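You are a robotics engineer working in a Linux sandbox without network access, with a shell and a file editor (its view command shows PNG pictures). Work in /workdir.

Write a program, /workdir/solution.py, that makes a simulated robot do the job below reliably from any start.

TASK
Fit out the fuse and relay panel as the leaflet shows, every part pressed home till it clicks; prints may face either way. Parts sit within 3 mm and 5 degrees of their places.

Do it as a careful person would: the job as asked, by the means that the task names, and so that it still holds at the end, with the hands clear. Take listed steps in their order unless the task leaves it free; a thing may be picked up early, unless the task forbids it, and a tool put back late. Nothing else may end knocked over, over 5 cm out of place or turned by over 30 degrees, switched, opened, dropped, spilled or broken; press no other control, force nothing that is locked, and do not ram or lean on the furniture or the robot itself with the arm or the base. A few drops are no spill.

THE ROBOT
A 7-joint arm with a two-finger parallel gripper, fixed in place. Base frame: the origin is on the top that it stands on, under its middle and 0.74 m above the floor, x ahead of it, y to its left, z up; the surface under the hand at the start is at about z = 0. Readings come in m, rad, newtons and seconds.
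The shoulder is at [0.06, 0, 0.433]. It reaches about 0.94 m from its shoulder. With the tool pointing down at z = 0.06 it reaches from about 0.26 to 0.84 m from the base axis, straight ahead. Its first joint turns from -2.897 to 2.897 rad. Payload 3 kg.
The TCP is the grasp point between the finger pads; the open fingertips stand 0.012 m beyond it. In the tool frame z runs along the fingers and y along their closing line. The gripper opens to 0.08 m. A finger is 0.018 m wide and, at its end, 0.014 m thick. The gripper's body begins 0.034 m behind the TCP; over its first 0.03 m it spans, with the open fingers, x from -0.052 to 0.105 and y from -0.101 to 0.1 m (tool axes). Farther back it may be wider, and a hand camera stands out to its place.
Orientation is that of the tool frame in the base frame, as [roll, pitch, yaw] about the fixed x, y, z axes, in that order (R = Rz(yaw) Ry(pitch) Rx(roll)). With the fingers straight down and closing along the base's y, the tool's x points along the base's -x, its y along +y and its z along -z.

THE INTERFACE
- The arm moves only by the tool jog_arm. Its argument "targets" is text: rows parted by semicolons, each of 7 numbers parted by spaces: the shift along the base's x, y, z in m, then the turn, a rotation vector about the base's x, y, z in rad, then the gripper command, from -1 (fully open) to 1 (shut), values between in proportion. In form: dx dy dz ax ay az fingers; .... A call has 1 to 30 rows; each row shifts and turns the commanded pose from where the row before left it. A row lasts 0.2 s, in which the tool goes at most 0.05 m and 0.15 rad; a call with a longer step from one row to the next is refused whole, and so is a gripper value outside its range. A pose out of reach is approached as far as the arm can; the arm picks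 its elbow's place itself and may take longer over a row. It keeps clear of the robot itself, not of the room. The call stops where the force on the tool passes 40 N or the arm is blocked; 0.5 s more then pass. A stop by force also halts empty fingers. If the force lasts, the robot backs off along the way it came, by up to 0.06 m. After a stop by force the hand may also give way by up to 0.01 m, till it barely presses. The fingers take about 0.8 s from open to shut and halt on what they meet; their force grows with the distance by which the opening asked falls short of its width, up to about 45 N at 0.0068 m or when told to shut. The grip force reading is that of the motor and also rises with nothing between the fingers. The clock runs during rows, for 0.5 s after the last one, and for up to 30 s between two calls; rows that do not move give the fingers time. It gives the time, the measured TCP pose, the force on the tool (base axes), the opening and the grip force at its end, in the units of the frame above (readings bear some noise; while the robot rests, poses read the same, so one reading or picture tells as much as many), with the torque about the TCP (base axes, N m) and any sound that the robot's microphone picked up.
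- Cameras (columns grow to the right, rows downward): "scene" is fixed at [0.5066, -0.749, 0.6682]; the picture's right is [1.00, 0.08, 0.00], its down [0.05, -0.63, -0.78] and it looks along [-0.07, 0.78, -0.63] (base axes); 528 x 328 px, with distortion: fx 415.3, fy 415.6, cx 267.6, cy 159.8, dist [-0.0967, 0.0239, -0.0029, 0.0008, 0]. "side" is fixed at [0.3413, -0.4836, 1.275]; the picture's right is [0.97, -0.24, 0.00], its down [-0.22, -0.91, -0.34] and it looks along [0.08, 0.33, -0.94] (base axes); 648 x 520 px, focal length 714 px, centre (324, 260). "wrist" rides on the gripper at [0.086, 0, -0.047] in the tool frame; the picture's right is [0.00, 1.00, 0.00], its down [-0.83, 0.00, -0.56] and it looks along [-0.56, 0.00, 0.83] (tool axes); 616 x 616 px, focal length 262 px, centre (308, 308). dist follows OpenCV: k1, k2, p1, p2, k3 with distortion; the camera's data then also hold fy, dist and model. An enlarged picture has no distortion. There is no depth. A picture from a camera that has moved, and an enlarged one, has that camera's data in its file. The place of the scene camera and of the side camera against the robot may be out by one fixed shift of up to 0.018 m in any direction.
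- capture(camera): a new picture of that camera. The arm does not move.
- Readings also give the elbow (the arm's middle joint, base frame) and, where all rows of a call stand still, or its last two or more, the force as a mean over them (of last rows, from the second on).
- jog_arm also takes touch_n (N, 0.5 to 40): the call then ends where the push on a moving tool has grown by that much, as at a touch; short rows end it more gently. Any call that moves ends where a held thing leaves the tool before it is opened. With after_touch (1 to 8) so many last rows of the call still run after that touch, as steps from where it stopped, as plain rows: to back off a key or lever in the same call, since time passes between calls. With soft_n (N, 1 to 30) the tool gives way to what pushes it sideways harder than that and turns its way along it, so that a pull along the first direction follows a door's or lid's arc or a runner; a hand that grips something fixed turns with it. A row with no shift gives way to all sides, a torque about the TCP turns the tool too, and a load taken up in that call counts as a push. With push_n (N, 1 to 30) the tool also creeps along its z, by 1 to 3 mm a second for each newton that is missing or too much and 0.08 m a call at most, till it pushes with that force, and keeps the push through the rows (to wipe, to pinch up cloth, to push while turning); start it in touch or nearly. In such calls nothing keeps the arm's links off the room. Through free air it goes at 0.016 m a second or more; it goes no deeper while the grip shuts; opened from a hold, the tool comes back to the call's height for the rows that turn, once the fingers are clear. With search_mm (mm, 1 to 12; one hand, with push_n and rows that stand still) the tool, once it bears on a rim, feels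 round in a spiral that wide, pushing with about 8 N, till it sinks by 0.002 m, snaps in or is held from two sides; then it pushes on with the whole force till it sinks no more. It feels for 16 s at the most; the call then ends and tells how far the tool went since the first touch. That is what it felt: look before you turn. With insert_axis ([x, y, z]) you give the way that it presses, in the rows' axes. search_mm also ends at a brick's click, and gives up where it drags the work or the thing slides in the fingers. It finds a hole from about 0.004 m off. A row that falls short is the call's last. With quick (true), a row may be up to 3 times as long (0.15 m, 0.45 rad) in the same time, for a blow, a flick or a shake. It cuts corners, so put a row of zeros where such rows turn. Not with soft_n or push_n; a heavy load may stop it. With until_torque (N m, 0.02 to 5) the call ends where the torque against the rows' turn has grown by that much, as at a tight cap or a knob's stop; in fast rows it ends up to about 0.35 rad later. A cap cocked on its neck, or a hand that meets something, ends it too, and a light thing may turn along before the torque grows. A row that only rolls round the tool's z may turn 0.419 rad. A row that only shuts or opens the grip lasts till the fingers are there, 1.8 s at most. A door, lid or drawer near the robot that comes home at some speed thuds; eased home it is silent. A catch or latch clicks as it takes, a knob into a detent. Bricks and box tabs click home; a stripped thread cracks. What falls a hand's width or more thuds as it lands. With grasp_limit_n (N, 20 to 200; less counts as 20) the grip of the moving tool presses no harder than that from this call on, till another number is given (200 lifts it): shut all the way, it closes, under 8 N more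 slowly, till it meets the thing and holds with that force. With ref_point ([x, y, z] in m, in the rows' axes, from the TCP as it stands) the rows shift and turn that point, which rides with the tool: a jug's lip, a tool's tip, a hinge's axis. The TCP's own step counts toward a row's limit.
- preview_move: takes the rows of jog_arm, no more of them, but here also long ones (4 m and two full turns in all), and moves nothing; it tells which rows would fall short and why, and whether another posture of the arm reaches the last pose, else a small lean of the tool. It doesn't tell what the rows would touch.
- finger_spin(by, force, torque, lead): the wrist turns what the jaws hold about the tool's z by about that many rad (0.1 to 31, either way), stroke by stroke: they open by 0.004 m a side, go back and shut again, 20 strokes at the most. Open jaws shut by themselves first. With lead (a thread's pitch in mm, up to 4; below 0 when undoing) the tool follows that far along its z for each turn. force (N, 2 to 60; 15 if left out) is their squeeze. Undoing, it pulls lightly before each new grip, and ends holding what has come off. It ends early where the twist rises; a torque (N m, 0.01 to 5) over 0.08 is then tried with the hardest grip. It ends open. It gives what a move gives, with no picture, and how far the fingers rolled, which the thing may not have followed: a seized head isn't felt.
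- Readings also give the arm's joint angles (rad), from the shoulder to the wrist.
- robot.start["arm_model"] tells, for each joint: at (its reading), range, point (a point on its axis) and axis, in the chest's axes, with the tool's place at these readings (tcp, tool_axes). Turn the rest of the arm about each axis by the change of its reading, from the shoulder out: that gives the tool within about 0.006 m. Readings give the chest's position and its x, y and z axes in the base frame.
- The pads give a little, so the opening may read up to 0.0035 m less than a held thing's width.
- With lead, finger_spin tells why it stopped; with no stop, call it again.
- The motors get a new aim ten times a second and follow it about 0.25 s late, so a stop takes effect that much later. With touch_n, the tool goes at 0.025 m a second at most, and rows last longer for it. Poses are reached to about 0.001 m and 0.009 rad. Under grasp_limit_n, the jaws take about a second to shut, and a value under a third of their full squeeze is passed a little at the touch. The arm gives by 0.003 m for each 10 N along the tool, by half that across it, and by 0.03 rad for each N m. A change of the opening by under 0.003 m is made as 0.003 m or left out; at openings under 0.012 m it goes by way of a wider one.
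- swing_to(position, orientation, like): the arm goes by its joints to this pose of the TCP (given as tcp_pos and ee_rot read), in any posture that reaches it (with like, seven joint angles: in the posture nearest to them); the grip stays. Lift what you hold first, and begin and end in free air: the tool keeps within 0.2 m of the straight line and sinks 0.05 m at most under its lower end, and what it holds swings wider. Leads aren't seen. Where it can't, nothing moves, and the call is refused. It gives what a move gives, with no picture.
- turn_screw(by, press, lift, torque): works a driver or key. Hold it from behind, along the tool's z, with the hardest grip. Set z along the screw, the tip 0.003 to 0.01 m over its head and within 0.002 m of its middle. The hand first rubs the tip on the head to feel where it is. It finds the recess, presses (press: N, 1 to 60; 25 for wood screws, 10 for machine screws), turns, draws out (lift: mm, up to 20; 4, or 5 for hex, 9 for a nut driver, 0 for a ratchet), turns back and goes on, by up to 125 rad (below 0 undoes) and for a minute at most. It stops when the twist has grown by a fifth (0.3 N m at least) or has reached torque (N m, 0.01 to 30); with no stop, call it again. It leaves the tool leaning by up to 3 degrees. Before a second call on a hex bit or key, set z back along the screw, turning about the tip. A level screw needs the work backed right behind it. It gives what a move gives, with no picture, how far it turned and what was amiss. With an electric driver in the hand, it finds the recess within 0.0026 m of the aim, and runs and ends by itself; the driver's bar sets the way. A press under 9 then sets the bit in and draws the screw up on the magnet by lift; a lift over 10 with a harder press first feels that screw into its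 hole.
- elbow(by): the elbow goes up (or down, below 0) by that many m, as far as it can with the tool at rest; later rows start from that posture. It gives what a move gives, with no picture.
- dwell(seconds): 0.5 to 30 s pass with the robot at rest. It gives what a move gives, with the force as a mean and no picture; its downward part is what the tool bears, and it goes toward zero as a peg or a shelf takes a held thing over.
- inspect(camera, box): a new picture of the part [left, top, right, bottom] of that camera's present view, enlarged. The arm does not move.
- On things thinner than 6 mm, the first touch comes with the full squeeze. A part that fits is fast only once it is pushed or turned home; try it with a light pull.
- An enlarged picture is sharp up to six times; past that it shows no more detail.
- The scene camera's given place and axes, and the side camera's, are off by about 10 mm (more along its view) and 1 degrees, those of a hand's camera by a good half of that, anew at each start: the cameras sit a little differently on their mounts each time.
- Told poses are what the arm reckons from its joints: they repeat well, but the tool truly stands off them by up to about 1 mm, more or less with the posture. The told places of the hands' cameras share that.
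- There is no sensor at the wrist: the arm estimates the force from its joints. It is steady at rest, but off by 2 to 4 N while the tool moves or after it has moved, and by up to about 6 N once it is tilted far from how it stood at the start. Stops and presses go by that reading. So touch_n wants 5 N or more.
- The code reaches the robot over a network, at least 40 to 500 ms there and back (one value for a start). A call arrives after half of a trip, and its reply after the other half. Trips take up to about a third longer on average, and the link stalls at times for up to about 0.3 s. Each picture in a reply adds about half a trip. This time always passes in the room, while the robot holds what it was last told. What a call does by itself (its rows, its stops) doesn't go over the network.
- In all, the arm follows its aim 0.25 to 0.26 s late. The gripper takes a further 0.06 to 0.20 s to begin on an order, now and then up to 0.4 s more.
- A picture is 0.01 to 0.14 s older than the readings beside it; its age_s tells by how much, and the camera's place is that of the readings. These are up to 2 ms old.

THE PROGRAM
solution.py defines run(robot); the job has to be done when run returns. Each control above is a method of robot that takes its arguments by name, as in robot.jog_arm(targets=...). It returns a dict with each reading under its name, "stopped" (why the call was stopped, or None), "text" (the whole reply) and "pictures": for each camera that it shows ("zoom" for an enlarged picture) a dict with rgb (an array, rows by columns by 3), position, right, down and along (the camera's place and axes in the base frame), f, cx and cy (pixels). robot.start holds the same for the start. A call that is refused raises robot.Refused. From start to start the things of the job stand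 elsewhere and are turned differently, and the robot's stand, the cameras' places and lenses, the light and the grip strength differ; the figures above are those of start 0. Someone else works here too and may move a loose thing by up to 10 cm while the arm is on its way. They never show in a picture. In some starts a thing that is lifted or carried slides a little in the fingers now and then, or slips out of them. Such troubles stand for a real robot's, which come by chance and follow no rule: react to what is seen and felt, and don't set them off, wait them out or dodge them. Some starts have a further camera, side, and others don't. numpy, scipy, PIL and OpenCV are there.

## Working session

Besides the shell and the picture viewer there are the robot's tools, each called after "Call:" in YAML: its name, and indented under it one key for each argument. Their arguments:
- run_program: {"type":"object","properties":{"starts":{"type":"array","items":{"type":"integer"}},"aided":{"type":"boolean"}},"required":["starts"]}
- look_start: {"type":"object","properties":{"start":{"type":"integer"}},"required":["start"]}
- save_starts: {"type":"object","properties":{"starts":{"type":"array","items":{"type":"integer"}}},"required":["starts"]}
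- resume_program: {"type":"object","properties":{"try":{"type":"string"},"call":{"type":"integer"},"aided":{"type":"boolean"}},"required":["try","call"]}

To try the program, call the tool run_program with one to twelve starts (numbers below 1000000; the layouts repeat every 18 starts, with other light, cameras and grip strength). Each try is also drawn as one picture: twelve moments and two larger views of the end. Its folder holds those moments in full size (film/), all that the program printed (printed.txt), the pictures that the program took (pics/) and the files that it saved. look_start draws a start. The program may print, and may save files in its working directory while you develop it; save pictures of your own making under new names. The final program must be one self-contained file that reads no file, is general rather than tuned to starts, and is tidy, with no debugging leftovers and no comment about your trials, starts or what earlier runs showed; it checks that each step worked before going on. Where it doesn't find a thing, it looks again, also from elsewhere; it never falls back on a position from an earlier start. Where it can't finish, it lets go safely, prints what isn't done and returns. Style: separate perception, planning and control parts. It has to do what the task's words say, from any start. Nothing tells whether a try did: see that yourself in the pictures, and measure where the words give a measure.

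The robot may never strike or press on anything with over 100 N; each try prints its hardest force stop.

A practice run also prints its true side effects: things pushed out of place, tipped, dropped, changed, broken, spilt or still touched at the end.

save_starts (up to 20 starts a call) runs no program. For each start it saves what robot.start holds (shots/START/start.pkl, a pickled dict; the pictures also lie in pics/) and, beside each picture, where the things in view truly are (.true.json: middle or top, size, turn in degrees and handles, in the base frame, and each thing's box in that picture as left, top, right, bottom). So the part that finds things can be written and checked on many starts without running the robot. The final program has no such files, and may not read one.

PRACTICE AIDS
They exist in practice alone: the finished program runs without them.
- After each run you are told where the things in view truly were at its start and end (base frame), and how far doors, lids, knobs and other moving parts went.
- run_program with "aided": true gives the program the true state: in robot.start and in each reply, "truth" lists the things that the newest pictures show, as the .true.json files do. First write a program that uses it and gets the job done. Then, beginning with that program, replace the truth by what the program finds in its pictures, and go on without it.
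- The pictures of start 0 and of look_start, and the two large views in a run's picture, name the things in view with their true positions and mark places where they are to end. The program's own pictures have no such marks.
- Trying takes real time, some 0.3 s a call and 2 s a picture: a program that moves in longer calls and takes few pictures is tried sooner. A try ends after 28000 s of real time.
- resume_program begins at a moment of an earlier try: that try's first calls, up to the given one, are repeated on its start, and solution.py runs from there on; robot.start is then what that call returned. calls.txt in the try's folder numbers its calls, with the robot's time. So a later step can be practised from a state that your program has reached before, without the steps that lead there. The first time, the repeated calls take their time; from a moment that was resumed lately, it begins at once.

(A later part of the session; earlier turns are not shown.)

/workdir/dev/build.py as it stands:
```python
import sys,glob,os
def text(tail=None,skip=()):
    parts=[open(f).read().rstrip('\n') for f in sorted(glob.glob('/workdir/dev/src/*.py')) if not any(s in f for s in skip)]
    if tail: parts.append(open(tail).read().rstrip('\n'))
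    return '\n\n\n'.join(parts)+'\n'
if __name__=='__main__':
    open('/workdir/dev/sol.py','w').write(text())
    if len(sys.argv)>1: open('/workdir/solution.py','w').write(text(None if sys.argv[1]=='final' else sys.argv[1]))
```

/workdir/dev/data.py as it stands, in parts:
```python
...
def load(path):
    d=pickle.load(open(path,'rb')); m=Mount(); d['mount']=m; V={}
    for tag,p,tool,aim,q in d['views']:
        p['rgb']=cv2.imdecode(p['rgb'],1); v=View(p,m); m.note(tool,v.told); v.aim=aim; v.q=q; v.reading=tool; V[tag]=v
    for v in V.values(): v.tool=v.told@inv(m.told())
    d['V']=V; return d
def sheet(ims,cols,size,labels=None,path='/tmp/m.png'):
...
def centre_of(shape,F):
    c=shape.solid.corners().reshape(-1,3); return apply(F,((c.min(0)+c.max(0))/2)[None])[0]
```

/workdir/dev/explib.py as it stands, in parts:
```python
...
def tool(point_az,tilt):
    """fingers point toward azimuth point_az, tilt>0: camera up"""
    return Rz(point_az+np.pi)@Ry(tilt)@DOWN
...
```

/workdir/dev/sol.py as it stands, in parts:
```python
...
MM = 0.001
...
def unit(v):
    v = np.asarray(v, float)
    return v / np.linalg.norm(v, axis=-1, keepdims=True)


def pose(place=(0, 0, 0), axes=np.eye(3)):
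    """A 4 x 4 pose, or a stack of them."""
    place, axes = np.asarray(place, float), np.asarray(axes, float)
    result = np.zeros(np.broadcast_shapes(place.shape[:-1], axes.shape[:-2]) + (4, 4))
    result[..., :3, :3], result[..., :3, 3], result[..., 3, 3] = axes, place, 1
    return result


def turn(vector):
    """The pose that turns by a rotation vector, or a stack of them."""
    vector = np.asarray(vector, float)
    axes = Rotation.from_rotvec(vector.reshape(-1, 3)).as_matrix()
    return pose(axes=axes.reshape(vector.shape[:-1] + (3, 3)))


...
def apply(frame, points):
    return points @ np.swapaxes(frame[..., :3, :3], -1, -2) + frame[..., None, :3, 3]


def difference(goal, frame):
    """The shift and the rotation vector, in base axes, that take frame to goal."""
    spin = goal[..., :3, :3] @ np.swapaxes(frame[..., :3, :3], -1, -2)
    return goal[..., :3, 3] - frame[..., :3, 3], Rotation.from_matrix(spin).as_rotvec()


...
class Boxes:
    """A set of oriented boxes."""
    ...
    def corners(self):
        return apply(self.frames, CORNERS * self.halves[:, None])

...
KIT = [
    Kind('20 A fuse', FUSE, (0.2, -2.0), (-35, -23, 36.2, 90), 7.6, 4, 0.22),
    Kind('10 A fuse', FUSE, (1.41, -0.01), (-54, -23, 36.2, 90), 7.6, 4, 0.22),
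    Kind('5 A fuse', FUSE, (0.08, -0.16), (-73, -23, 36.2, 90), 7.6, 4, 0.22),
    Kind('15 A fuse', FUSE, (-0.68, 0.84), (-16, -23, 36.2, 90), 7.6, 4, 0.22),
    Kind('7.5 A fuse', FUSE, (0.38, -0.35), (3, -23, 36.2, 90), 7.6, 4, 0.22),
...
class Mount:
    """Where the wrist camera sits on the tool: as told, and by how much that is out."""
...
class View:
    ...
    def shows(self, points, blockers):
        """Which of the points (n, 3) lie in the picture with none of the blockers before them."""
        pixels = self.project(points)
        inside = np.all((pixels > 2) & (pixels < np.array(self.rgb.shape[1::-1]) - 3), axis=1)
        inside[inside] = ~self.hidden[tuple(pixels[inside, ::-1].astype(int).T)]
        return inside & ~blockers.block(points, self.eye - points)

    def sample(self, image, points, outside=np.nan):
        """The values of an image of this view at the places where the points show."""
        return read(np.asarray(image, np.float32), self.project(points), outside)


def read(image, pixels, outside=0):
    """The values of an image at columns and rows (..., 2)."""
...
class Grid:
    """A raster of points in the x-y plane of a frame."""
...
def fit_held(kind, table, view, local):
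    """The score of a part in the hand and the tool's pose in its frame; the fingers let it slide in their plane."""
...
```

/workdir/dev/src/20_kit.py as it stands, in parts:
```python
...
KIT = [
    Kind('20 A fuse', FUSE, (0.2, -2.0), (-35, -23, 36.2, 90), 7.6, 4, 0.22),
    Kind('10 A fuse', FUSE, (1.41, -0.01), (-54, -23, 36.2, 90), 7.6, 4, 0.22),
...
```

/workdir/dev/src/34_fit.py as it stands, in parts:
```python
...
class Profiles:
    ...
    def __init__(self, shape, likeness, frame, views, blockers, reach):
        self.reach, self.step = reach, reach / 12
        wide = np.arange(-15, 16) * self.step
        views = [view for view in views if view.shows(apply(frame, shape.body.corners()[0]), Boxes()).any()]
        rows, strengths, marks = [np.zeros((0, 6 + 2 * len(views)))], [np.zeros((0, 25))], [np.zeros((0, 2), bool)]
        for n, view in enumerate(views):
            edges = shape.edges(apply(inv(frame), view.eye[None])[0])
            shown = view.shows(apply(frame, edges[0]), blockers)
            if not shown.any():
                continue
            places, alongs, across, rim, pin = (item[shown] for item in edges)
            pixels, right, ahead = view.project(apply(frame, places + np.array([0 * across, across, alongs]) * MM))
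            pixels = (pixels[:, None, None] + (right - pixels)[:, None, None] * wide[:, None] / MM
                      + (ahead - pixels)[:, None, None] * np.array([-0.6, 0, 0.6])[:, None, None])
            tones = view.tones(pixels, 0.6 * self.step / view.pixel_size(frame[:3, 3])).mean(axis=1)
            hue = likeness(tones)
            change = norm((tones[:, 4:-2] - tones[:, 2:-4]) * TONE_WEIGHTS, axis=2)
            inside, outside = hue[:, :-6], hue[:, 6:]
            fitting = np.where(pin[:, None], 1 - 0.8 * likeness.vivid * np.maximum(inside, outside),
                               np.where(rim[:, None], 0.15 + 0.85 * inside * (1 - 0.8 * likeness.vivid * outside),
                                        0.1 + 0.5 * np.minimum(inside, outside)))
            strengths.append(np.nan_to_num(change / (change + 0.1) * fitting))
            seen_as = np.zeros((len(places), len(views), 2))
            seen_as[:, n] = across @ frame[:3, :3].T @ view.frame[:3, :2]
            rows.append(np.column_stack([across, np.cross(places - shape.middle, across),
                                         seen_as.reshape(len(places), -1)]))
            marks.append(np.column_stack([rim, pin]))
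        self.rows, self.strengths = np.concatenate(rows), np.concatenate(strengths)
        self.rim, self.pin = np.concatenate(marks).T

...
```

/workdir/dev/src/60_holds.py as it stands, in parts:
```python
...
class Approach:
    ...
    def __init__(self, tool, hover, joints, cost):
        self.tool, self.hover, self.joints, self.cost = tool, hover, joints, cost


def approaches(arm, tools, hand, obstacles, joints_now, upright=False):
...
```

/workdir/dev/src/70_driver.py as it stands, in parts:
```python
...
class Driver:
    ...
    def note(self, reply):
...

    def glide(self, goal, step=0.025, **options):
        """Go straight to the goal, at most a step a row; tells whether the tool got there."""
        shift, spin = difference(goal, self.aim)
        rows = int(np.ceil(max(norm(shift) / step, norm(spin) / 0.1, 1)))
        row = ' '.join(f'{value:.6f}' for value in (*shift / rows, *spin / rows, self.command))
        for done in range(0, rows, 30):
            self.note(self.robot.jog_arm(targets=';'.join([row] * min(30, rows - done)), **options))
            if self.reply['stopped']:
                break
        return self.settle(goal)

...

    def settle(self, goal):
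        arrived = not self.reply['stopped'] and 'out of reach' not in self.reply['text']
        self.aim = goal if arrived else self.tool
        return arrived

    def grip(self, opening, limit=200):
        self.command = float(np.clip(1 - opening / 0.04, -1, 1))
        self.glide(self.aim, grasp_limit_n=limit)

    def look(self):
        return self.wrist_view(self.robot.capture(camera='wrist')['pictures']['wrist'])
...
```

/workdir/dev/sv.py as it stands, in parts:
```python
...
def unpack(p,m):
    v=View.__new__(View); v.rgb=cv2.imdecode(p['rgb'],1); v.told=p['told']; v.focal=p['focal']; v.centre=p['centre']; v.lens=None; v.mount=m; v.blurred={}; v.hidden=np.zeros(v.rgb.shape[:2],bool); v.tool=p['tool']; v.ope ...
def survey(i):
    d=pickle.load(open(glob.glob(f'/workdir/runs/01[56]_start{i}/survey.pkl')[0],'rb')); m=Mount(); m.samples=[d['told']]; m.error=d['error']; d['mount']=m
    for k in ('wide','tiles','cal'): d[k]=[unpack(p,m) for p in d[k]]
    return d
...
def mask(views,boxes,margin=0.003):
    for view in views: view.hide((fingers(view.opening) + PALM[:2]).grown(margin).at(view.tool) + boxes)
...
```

```bash
cd /workdir; grep -B1 "^in " runs/010_start0/log.txt | cut -c1-130 | head -20; grep -n "size" runs/013_start1/printed.txt | head -3; python3 - <<'E'
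import sys; sys.path.insert(0,'/workdir/dev')
from sv import *
def shot(p):
    d=pickle.load(open(p,'rb')); m=Mount(); m.error=d['error']; d['v']=unpack(d['view'],m); d['k']=d['kind'] and [k for k in KIT if k.name==d['kind']][0]; return d
d=survey(0); P=d['panel']; v=d['cal'][0]
ims=[]
for v in (d['cal'][0],d['cal'][1]):
  for z,(x,y) in ((0.0373,(-0.045,-0.023)),(0.035,(-0.053,0.028)),(0.035,(0.065,-0.02))):
    g=Grid(P@pose((x,y,z)),0.036,0.02,0.00012); im=v.sample(v.rgb,g.points[::-1],0); im=(im/255)**0.5*300
    for t in range(-30,31,10): cv2.line(im,(int(300+t/0.12),0),(int(300+t/0.12),10),(255,0,0))
    ims.append(im)
sheet(ims,3,600)
E
```

```text
rel 67.5 [0.4522, -0.0175, 0.0591] [3.138, 0.616, 2.351] F [-1.5, -2.8, 1.8] T [0.42, -0.1, 0.15] w 0.0182 44.4 []
in -2 69.3 [0.4513, -0.0174, 0.058] [3.138, 0.616, 2.351] F [-0.2, -3.6, 1.4] T [0.5, 0.02, 0.05] w 0.0182 44.8 []
in -1 70.4 [0.4525, -0.0176, 0.057] [3.138, 0.616, 2.351] F [-0.6, -3.8, 2.1] T [0.57, 0.14, 0.11] w 0.0182 44.5 []
in 0 71.6 [0.4522, -0.0177, 0.0566] [3.136, 0.618, 2.351] F [2.5, -4.3, 4.3] T [0.48, 0.1, 0.06] w 0.0182 44.6 []
in 1 72.8 [0.4521, -0.0176, 0.0563] [3.138, 0.619, 2.351] F [1.7, -5.5, 5.2] T [0.49, 0.17, 0.06] w 0.0182 45.1 []
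in 2 73.9 [0.4524, -0.0175, 0.0553] [3.138, 0.619, 2.349] F [2.5, -6.0, 6.4] T [0.48, 0.14, 0.07] w 0.0182 44.8 []
in 3 75.0 [0.4523, -0.0176, 0.055] [3.134, 0.621, 2.349] F [3.2, -4.7, 7.7] T [0.44, 0.04, 0.11] w 0.0182 45.3 []
in 4 76.2 [0.4522, -0.0176, 0.0546] [3.137, 0.621, 2.349] F [0.6, -4.6, 10.5] T [0.39, 0.07, 0.07] w 0.0182 45.4 []
in 5 77.3 [0.4522, -0.0176, 0.0542] [3.137, 0.621, 2.349] F [0.5, -4.3, 10.7] T [0.37, 0.05, 0.04] w 0.0182 44.7 []
in 6 78.5 [0.4523, -0.0175, 0.0529] [3.137, 0.621, 2.349] F [0.6, -4.7, 11.7] T [0.42, 0.08, 0.04] w 0.0182 44.4 []
in 7 79.8 [0.4523, -0.0174, 0.0524] [3.136, 0.625, 2.347] F [0.6, -6.6, 14.3] T [0.4, 0.07, 0.04] w 0.0182 44.7 []
```

View /tmp/m.png

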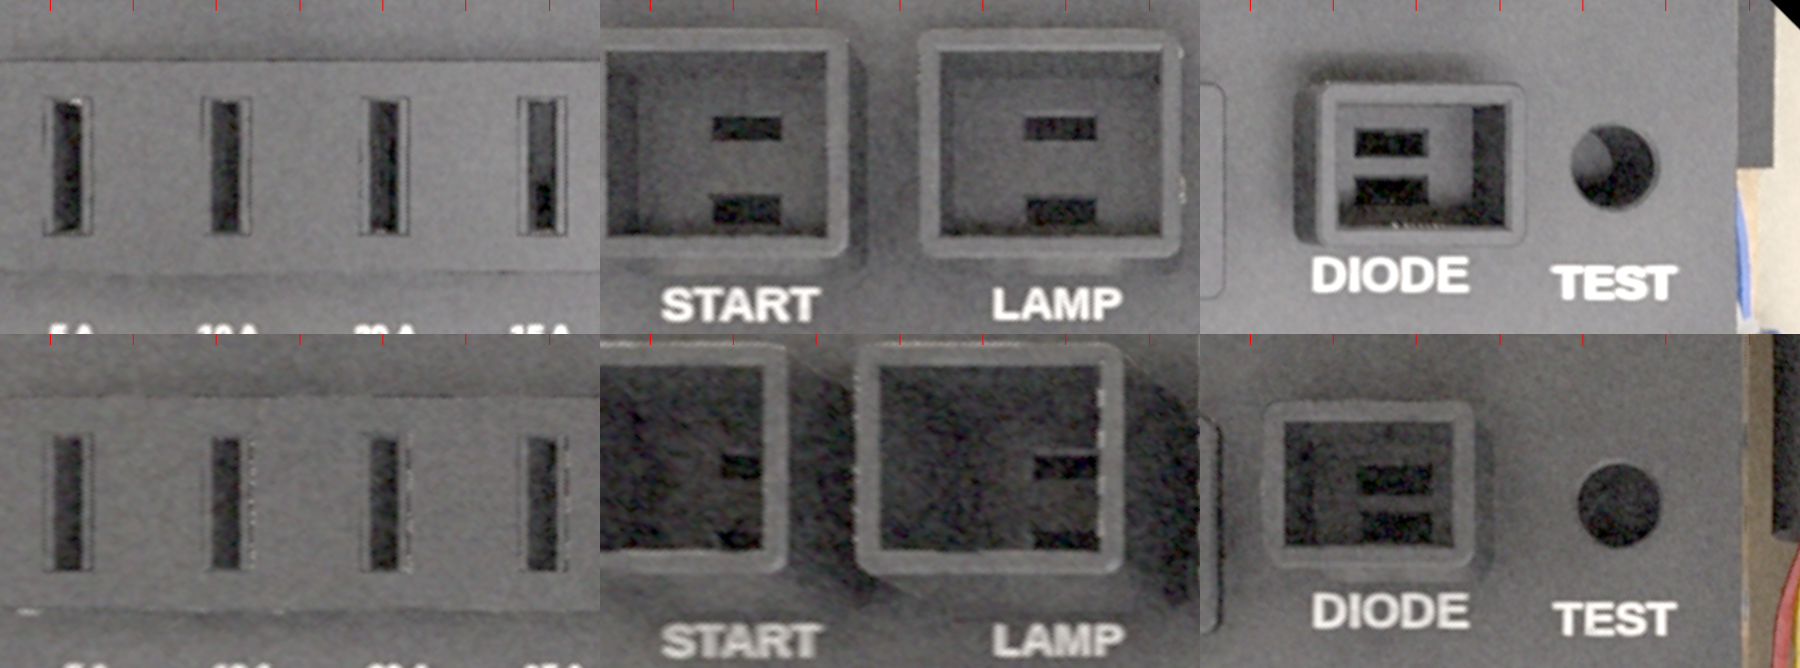

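```bash
cd /workdir; python3 - <<'E'
p='dev/src/34_fit.py'; s=open(p).read()
s=s.replace("view.shows(apply(frame, shape.body.corners()[0]), Boxes()).any()]","view.shows(apply(frame, shape.points[::8]), Boxes()).any()]")
open(p,'w').write(s)
p='dev/src/70_driver.py'; s=open(p).read()
a=s.index('    def glide('); b=s.index('    def settle(')
s=s[:a]+'''    def follow(self, *legs, **options):
        """Go straight from goal to goal, each given with its longest step a row; tells whether the tool got there."""
        rows, start = [], self.aim
        for goal, step in legs:
            shift, spin = difference(goal, start)
            count = int(np.ceil(max(norm(shift) / step, norm(spin) / 0.1, 1)))
            rows += [' '.join(f'{value:.6f}' for value in (*shift / count, *spin / count, self.command))] * count
            start = goal
        for done in range(0, len(rows), 30):
            self.note(self.robot.jog_arm(targets=';'.join(rows[done:done + 30]), **options))
            if self.reply['stopped']:
                break
        return self.settle(start)

    def glide(self, goal, step=0.025, **options):
        return self.follow((goal, step), **options)

    def feel(self, near, goal, force):
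        """Go to a pose near a goal and creep on; tells whether the tool met that force on the way."""
        return not self.follow((near, 5 * MM), (goal, 1.2 * MM), touch_n=force)

    def withdraw(self, way):
        """Back out along an approach, slowly at first."""
        return self.follow((pose(way.back * 0.015) @ self.aim, 5 * MM), (way.hover, 0.025))

'''+s[b:]
s=s.replace('''        self.command = float(np.clip(1 - opening / 0.04, -1, 1))
        self.glide(self.aim, grasp_limit_n=limit)''','''        command = float(np.clip(1 - opening / 0.04, -1, 1))
        if command != self.command:
            self.command = command
            self.glide(self.aim, grasp_limit_n=limit)''')
open(p,'w').write(s)
p='dev/src/60_holds.py'; s=open(p).read()
s=s.replace('''        self.tool, self.hover, self.joints, self.cost = tool, hover, joints, cost
''','''        self.tool, self.hover, self.joints, self.cost = tool, hover, joints, cost
        self.back = unit(hover[:3, 3] - tool[:3, 3])
''')
open(p,'w').write(s)
p='dev/src/20_kit.py'; s=open(p).read()
s=s.replace("7.6, 4, 0.22)","7.6, 4, 0.28)")
open(p,'w').write(s)
E
python3 dev/build.py; cat >> dev/sv.py <<'E'
def shot(p):
    d=pickle.load(open(p,'rb')); m=Mount(); m.error=d['error']; d['v']=unpack(d['view'],m); d['k']=d['kind'] and [k for k in KIT if k.name==d['kind']][0]; return d
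def mm(v): return (np.asarray(v) * 1000).round(1)
def vec(F): return np.concatenate([mm(F[:3, 3]), np.degrees(Rotation.from_matrix(F[:3, :3]).as_rotvec()).round(1)])
E
python3 - <<'E'
import sys; sys.path.insert(0,'/workdir/dev')
from sv import *
for p in sorted(glob.glob('/workdir/runs/018_start*/shot_*held*')):
    d=shot(p); v=d['v']; k=d['k']; mask([v],Boxes(),0.0003); l=inv(d['F'])@v.tool
    sc,l2=fit_held(k,d['table'],v,l); M=pose(k.shape.middle)
    sc3,l3=fit_held(k,d['table'],v,l@pose((0.002,0,-0.002))@turn(Y*0.08))
    print(p[-30:],round(sc,2),vec(inv(M)@l@inv(l2)@M),round(sc3,2),vec(inv(M)@l@inv(l3)@M), mm(centre_of(k.shape,d['F'])-d['truth']['centre']), mm(centre_of(k.shape,v.tool@inv(l2))-d['truth']['centre']))
E
```

```text
s/018_start0/shot_080_held.pkl 0.64 [ 0.2  1.1 -1.6 -1.7 -0.2 -0. ] 0.55 [ 0.2  0.2 -0.6 -1.9 -0.1 -0.2] [ 1.3  0.  -0.3] [-0.3 -0.1  0.6]
s/018_start0/shot_110_held.pkl 0.79 [ 0.2  1.9 -0.6 -3.3  0.2  0. ] 0.89 [ 0.1  0.7 -0.7  1.8  0.   0.1] [0.4 0.2 0.1] [-0.  -0.2  1.8]
s/018_start0/shot_118_held.pkl 0.75 [ 0.1  0.4 -0.6 -0.2 -0.1  0.1] 0.77 [ 0.2  0.1 -0.7  2.1 -0.   0.1] [ 0.8 -0.3  1.2] [0.6 0.1 0.6]
/018_start12/shot_088_held.pkl 0.68 [-0.1 -0.2  0.4 -0.7  0.1  0.2] 0.5 [-0.  -4.8 -5.7  3.5  0.1  0.2] [ 0.8 -0.8  0.9] [ 0.4 -0.6  0.6]
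/018_start12/shot_118_held.pkl 0.51 [-0.1  0.1  0.4  3.9  0.2 -0. ] 0.52 [-0.2  0.2  0.4  3.2  0.1  0.1] [ 0.4 -1.1 -0.5] [ 0.3 -0.6 -0.2]
/018_start12/shot_124_held.pkl 0.56 [-0.2  0.6  0.4  0.2  0.1  0. ] 0.4 [-0.2 -0.3  0.3  5.4 -0.   0.1] [-0.1 -1.1  0.1] [-0.2 -0.5  0.4]
/018_start12/shot_229_held.pkl 0.79 [ 0.2 -0.2 -0.2 -1.5 -0.  -0.1] 0.72 [ 0.2  0.2 -0.2 -3.7 -0.1 -0. ] [0.6 0.2 0.5] [0.4 0.  0.8]
/018_start12/shot_236_held.pkl 0.66 [ 0.1  0.4 -0.2 -1.7 -0.1  0.1] 0.5 [ 0.2  0.7 -0.3 -4.6 -0.   0. ] [ 1.  -0.2  0.5] [ 0.8 -0.5  0.2]
/018_start12/shot_340_held.pkl 0.51 [ 0.1  0.1 -1.  -2.4  0.   0.1] 0.52 [ 0.1 -0.3 -0.4 -3.  -0.  -0.1] [ 2.2 -0.2  0.2] [ 1.2 -0.2  0.2]
/018_start12/shot_371_held.pkl 0.64 [-0.4  0.3 -0.1  3.5  0.4  0.2] 0.62 [-0.4  0.8 -0.1  1.6  0.1  0.2] [-0.1 -0.1 -0.6] [ 0.1 -0.4 -0.1]
/018_start12/shot_379_held.pkl 0.49 [-0.4 -0.3 -0.2  2.5  0.2  0.1] 0.5 [-0.3 -0.3 -0.2  2.9  0.4  0.1] [ 0.8 -1.3 -0.6] [ 0.4 -1.4 -0.7]
```

```bash
cd /workdir; ls; ls dev dev/src; wc -l dev/src/*; cat dev/src/00_head.py dev/src/10_geometry.py dev/src/15_shape.py
```

```text
dev
log.txt
pics
runs
shots
solution.py
start0
dev:
assigned.pkl
avg.pkl
ba.py
ba0.pkl
ba18.pkl
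ba36.pkl
build.py
cal.pkl
calls.sh
collect.py
collect2.py
data.py
exp_tip.py
explib.py
fits.pkl
fits2.pkl
fits3.pkl
hooks.py
kin0.py
large.pkl
mont.py
ortho.py
sol.py
src
sv.py
t_all.py
t_assign.py
t_avg.py
t_cand.py
t_dims.py
t_fit.py
t_large.py
t_leaf.py
t_pad.py
t_plan.py
t_settle.py
t_shake.py
t_stand.py
t_survey.py
tail.py
th.pkl

dev/src:
00_head.py
10_geometry.py
15_shape.py
20_kit.py
30_view.py
32_scene.py
34_fit.py
36_survey.py
40_bench.py
50_arm.py
55_views.py
60_holds.py
70_driver.py
75_looking.py
80_handling.py
90_job.py
   14 dev/src/00_head.py
  144 dev/src/10_geometry.py
   75 dev/src/15_shape.py
  104 dev/src/20_kit.py
  159 dev/src/30_view.py
  119 dev/src/32_scene.py
  244 dev/src/34_fit.py
  142 dev/src/36_survey.py
   50 dev/src/40_bench.py
  143 dev/src/50_arm.py
   42 dev/src/55_views.py
  237 dev/src/60_holds.py
   94 dev/src/70_driver.py
  181 dev/src/75_looking.py
  168 dev/src/80_handling.py
    9 dev/src/90_job.py
 1925 total
"""Fits out the fuse and relay panel."""
import copy
import itertools

import cv2
import numpy as np
from numpy.linalg import inv, norm
from scipy import ndimage
from scipy.optimize import least_squares
from scipy.spatial import ConvexHull
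from scipy.spatial.transform import Rotation

MM = 0.001
DEG = np.pi / 180
# ======================================================================================
# Geometry
# ======================================================================================

X, Y, Z = np.eye(3)
CORNERS = np.array(list(itertools.product((-1, 1), repeat=3)), float)


def unit(v):
    v = np.asarray(v, float)
    return v / np.linalg.norm(v, axis=-1, keepdims=True)


def pose(place=(0, 0, 0), axes=np.eye(3)):
    """A 4 x 4 pose, or a stack of them."""
    place, axes = np.asarray(place, float), np.asarray(axes, float)
    result = np.zeros(np.broadcast_shapes(place.shape[:-1], axes.shape[:-2]) + (4, 4))
    result[..., :3, :3], result[..., :3, 3], result[..., 3, 3] = axes, place, 1
    return result


def turn(vector):
    """The pose that turns by a rotation vector, or a stack of them."""
    vector = np.asarray(vector, float)
    axes = Rotation.from_rotvec(vector.reshape(-1, 3)).as_matrix()
    return pose(axes=axes.reshape(vector.shape[:-1] + (3, 3)))


def flat_pose(x, y, yaw, z=0.0):
    return pose((x, y, z)) @ turn(Z * yaw)


def nudged(frame, step):
    """The frame after a shift step[:3] and a turn step[3:], both in its own axes."""
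    step = np.asarray(step, float)
    return frame @ pose(step[..., :3]) @ turn(step[..., 3:])


def apply(frame, points):
    return points @ np.swapaxes(frame[..., :3, :3], -1, -2) + frame[..., None, :3, 3]


def difference(goal, frame):
    """The shift and the rotation vector, in base axes, that take frame to goal."""
    spin = goal[..., :3, :3] @ np.swapaxes(frame[..., :3, :3], -1, -2)
    return goal[..., :3, 3] - frame[..., :3, 3], Rotation.from_matrix(spin).as_rotvec()


def swing_between(start, end):
    """The rotation vector of the shortest turn from one direction to another."""
    across = np.cross(unit(start), unit(end))
    return across / max(norm(across), 1e-9) * np.arctan2(norm(across), unit(start) @ unit(end))


def heading(vector):
    return np.arctan2(vector[..., 1], vector[..., 0])


def wrapped(angle):
    return (angle + np.pi) % (2 * np.pi) - np.pi


class Boxes:
    """A set of oriented boxes."""

    def __init__(self, frames=(), halves=()):
        self.frames = np.array(frames, float).reshape(-1, 4, 4)
        self.halves = np.array(halves, float).reshape(-1, 3)

    @classmethod
    def spanning(cls, *spans):
        """Boxes along the axes, each given as x0, x1, y0, y1, z0, z1 in millimetres."""
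        spans = np.array(spans, float).reshape(-1, 3, 2) * MM
        return cls(pose(spans.mean(2)), np.abs(spans[..., 1] - spans[..., 0]) / 2)

    def __add__(self, other):
        return Boxes(np.concatenate([self.frames, other.frames]),
                     np.concatenate([self.halves, other.halves]))

    def __getitem__(self, which):
        return Boxes(self.frames[which], self.halves[which])

    def __len__(self):
        return len(self.halves)

    def at(self, frame):
        return Boxes(frame @ self.frames, self.halves)

    def grown(self, margin):
        return Boxes(self.frames, self.halves + margin)

    def corners(self):
        return apply(self.frames, CORNERS * self.halves[:, None])

    def distances(self, points):
        """From each of the points (..., 3) to each box."""
        local = np.einsum('...i,mij->...mj', points, self.frames[:, :3, :3], optimize=True)
        local -= np.einsum('mi,mij->mj', self.frames[:, :3, 3], self.frames[:, :3, :3])
        return np.linalg.norm(np.maximum(np.abs(local) - self.halves, 0), axis=-1)

    def near(self, place, reach):
        return self[self.distances(place) < reach]

    def crossings(self, points, rays):
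        """How far along each ray its line enters and leaves each box; it enters later if it misses."""
        axes = self.frames[:, :3, :3].transpose(1, 0, 2).reshape(3, -1)
        local = (points @ axes).reshape(len(points), len(self), 3) - np.einsum(
            'mi,mij->mj', self.frames[:, :3, 3], self.frames[:, :3, :3])
        slope = 1 / ((rays @ axes).reshape(len(rays), len(self), 3) + 1e-12)
        middle, spread = -local * slope, self.halves * np.abs(slope)
        return (middle - spread).max(axis=2), (middle + spread).min(axis=2)

    def block(self, points, rays):
        """Which of the rays from the points meet a box."""
        enter, leave = self.crossings(points, rays)
        return np.any((enter < leave) & (leave > 0), axis=1)

    def clearance(self, body, frames, horizon=0.03):
        """The least gap between these boxes and the boxes of body, at each of its frames."""
        if len(frames) > 300:
            return np.concatenate([self.clearance(body, some, horizon) for some in np.array_split(frames, 2)])
        moved = frames[:, None] @ body.frames
        result = np.full(len(frames), horizon)
        radius = np.linalg.norm(body.halves, axis=1)
        n, k, m = np.nonzero(self.distances(moved[..., :3, 3]) - radius[:, None] < horizon)
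        np.minimum.at(result, n, box_gaps(moved[n, k], body.halves[k], self.frames[m], self.halves[m]))
        return result


def box_gaps(frame_a, half_a, frame_b, half_b):
    """The widest gap along a separating axis for pairs of boxes; below zero where they overlap."""
    back = np.swapaxes(frame_a[:, :3, :3], 1, 2)
    spin = back @ frame_b[:, :3, :3]
    shift = np.einsum('nij,nj->ni', back, frame_b[:, :3, 3] - frame_a[:, :3, 3])
    size = np.abs(spin)
    faces_a = np.abs(shift) - half_a - np.einsum('nij,nj->ni', size, half_b)
    faces_b = np.abs(np.einsum('ni,nij->nj', shift, spin)) - half_b - np.einsum('ni,nij->nj', half_a, size)
    one, two = [1, 2, 0], [2, 0, 1]
    edges = (np.abs(shift[:, two, None] * spin[:, one] - shift[:, one, None] * spin[:, two])
             - half_a[:, one, None] * size[:, two] - half_a[:, two, None] * size[:, one]
             - half_b[:, None, one] * size[:, :, two] - half_b[:, None, two] * size[:, :, one])
    sine = np.sqrt(np.maximum(1 - spin ** 2, 1e-12))
    edges = np.where(sine > 0.02, edges / sine, -1).reshape(-1, 9)
    return np.concatenate([faces_a, faces_b, edges], axis=1).max(axis=1)
class Shape:
    """A thing made of convex pieces, each given by its corners, and points along their edges."""

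    def __init__(self, body, pins=(), spacing=2 * MM):
        pieces = [*body, *pins]
        hulls = [ConvexHull(corners) for corners in pieces]
        self.planes = [np.unique(hull.equations.round(7), axis=0) for hull in hulls]
        self.solid = Boxes.spanning(*[np.transpose([hull.min_bound, hull.max_bound]) / MM for hull in hulls])
        self.body, self.corners = self.solid[:len(body)], np.concatenate(pieces)
        low, high = np.concatenate(body).min(axis=0), np.concatenate(body).max(axis=0)
        self.size, self.middle = high - low, (low + high) / 2
        rows = [(*row, n >= len(body)) for n, hull in enumerate(hulls) for row in edge_points(hull, spacing)]
        points, _, ones, twos, _ = map(np.array, zip(*rows))
        probes = points + unit(ones + twos) * 0.15 * MM
        free = np.all([np.any(probes @ planes[:, :3].T + planes[:, 3] > 0, axis=1) for planes in self.planes], axis=0)
        self.points, self.alongs, self.ones, self.twos, self.on_pin = (np.array(item)[free] for item in zip(*rows))
        self.sharp = (np.sum(self.ones * self.twos, axis=1) < 0.9) & ~self.on_pin

    def bearing(self, axis):
        """The middle and the half sides of the patch that a finger bears on, as it closes along an axis."""
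        heights = self.corners @ np.abs(axis)
        patch = self.corners[heights < heights.min() + 0.6 * MM]
        return (patch.max(axis=0) + patch.min(axis=0)) / 2, np.maximum(np.ptp(patch, axis=0) / 2, 1.2 * MM)

    def edges(self, eye):
        """The edges seen from an eye: places, directions along and across, which are outlines, which pins."""
        rays = unit(eye - self.points)
        one, two = np.sum(self.ones * rays, axis=1) > 0, np.sum(self.twos * rays, axis=1) > 0
        seen = np.flatnonzero(((one != two) | (one & self.sharp)) & (np.abs(np.sum(self.alongs * rays, axis=1)) < 0.93))
        rays, places, alongs = rays[seen], self.points[seen], self.alongs[seen]
        outward, across = unit(self.ones + self.twos)[seen], unit(np.cross(alongs, rays))
        across *= np.sign(np.sum(across * outward, axis=1))[:, None]
        rim = (one != two)[seen]
        probes = places + (across * rim[:, None] + outward) * 0.1 * MM
        bare = np.ones(len(seen), bool)
        for planes in self.planes:
            slope = rays @ planes[:, :3].T + 1e-12
            reach = -(probes @ planes[:, :3].T + planes[:, 3]) / slope
            enter, leave = np.where(slope < 0, reach, -1).max(axis=1), np.where(slope > 0, reach, 1).min(axis=1)
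            rim &= enter > leave
            bare &= (enter > leave) | (leave < 0)
        return places[bare], alongs[bare], across[bare], rim[bare], self.on_pin[seen][bare]


def edge_points(hull, spacing):
    """Points on a hull's edges, each with the edge's direction and the normals of its two faces."""
    normals = hull.equations[:, :3]
    for face, corner in np.ndindex(len(normals), 3):
        other = hull.neighbors[face, corner]
        if face < other and normals[face] @ normals[other] < 0.999:
            a, b = hull.points[np.delete(hull.simplices[face], corner)]
            count = int(norm(b - a) / spacing + 0.3)
            for n in range(count):
                yield a + (b - a) * (n + 0.5) / count, unit(b - a), normals[face], normals[other]


def cuboid(width, depth, low, high, x=0.0, y=0.0):
    """Corners, from sizes in millimetres."""
    return (CORNERS * [width, depth, high - low] / 2 + [x, y, (low + high) / 2]) * MM


def bevelled(width, depth, low, high, bevel):
    return np.concatenate([cuboid(width, depth - 2 * bevel, low + bevel, high - bevel),
                           cuboid(width - 2 * bevel, depth, low + bevel, high - bevel),
                           cuboid(width - 2 * bevel, depth - 2 * bevel, low, high)])


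def blade(width, length, x, y):
    return np.concatenate([cuboid(width, 0.7, 2 - length, 0, x, y), cuboid(width - 1.7, 0.7, -length, 0, x, y)])


def turned(*rings):
    """Corners of a round piece, from the radius and the height of each ring in millimetres."""
    angles = np.arange(24) * np.pi / 12
    return np.array([(r * np.cos(a), r * np.sin(a), z) for r, z in rings for a in angles]) * MM
```

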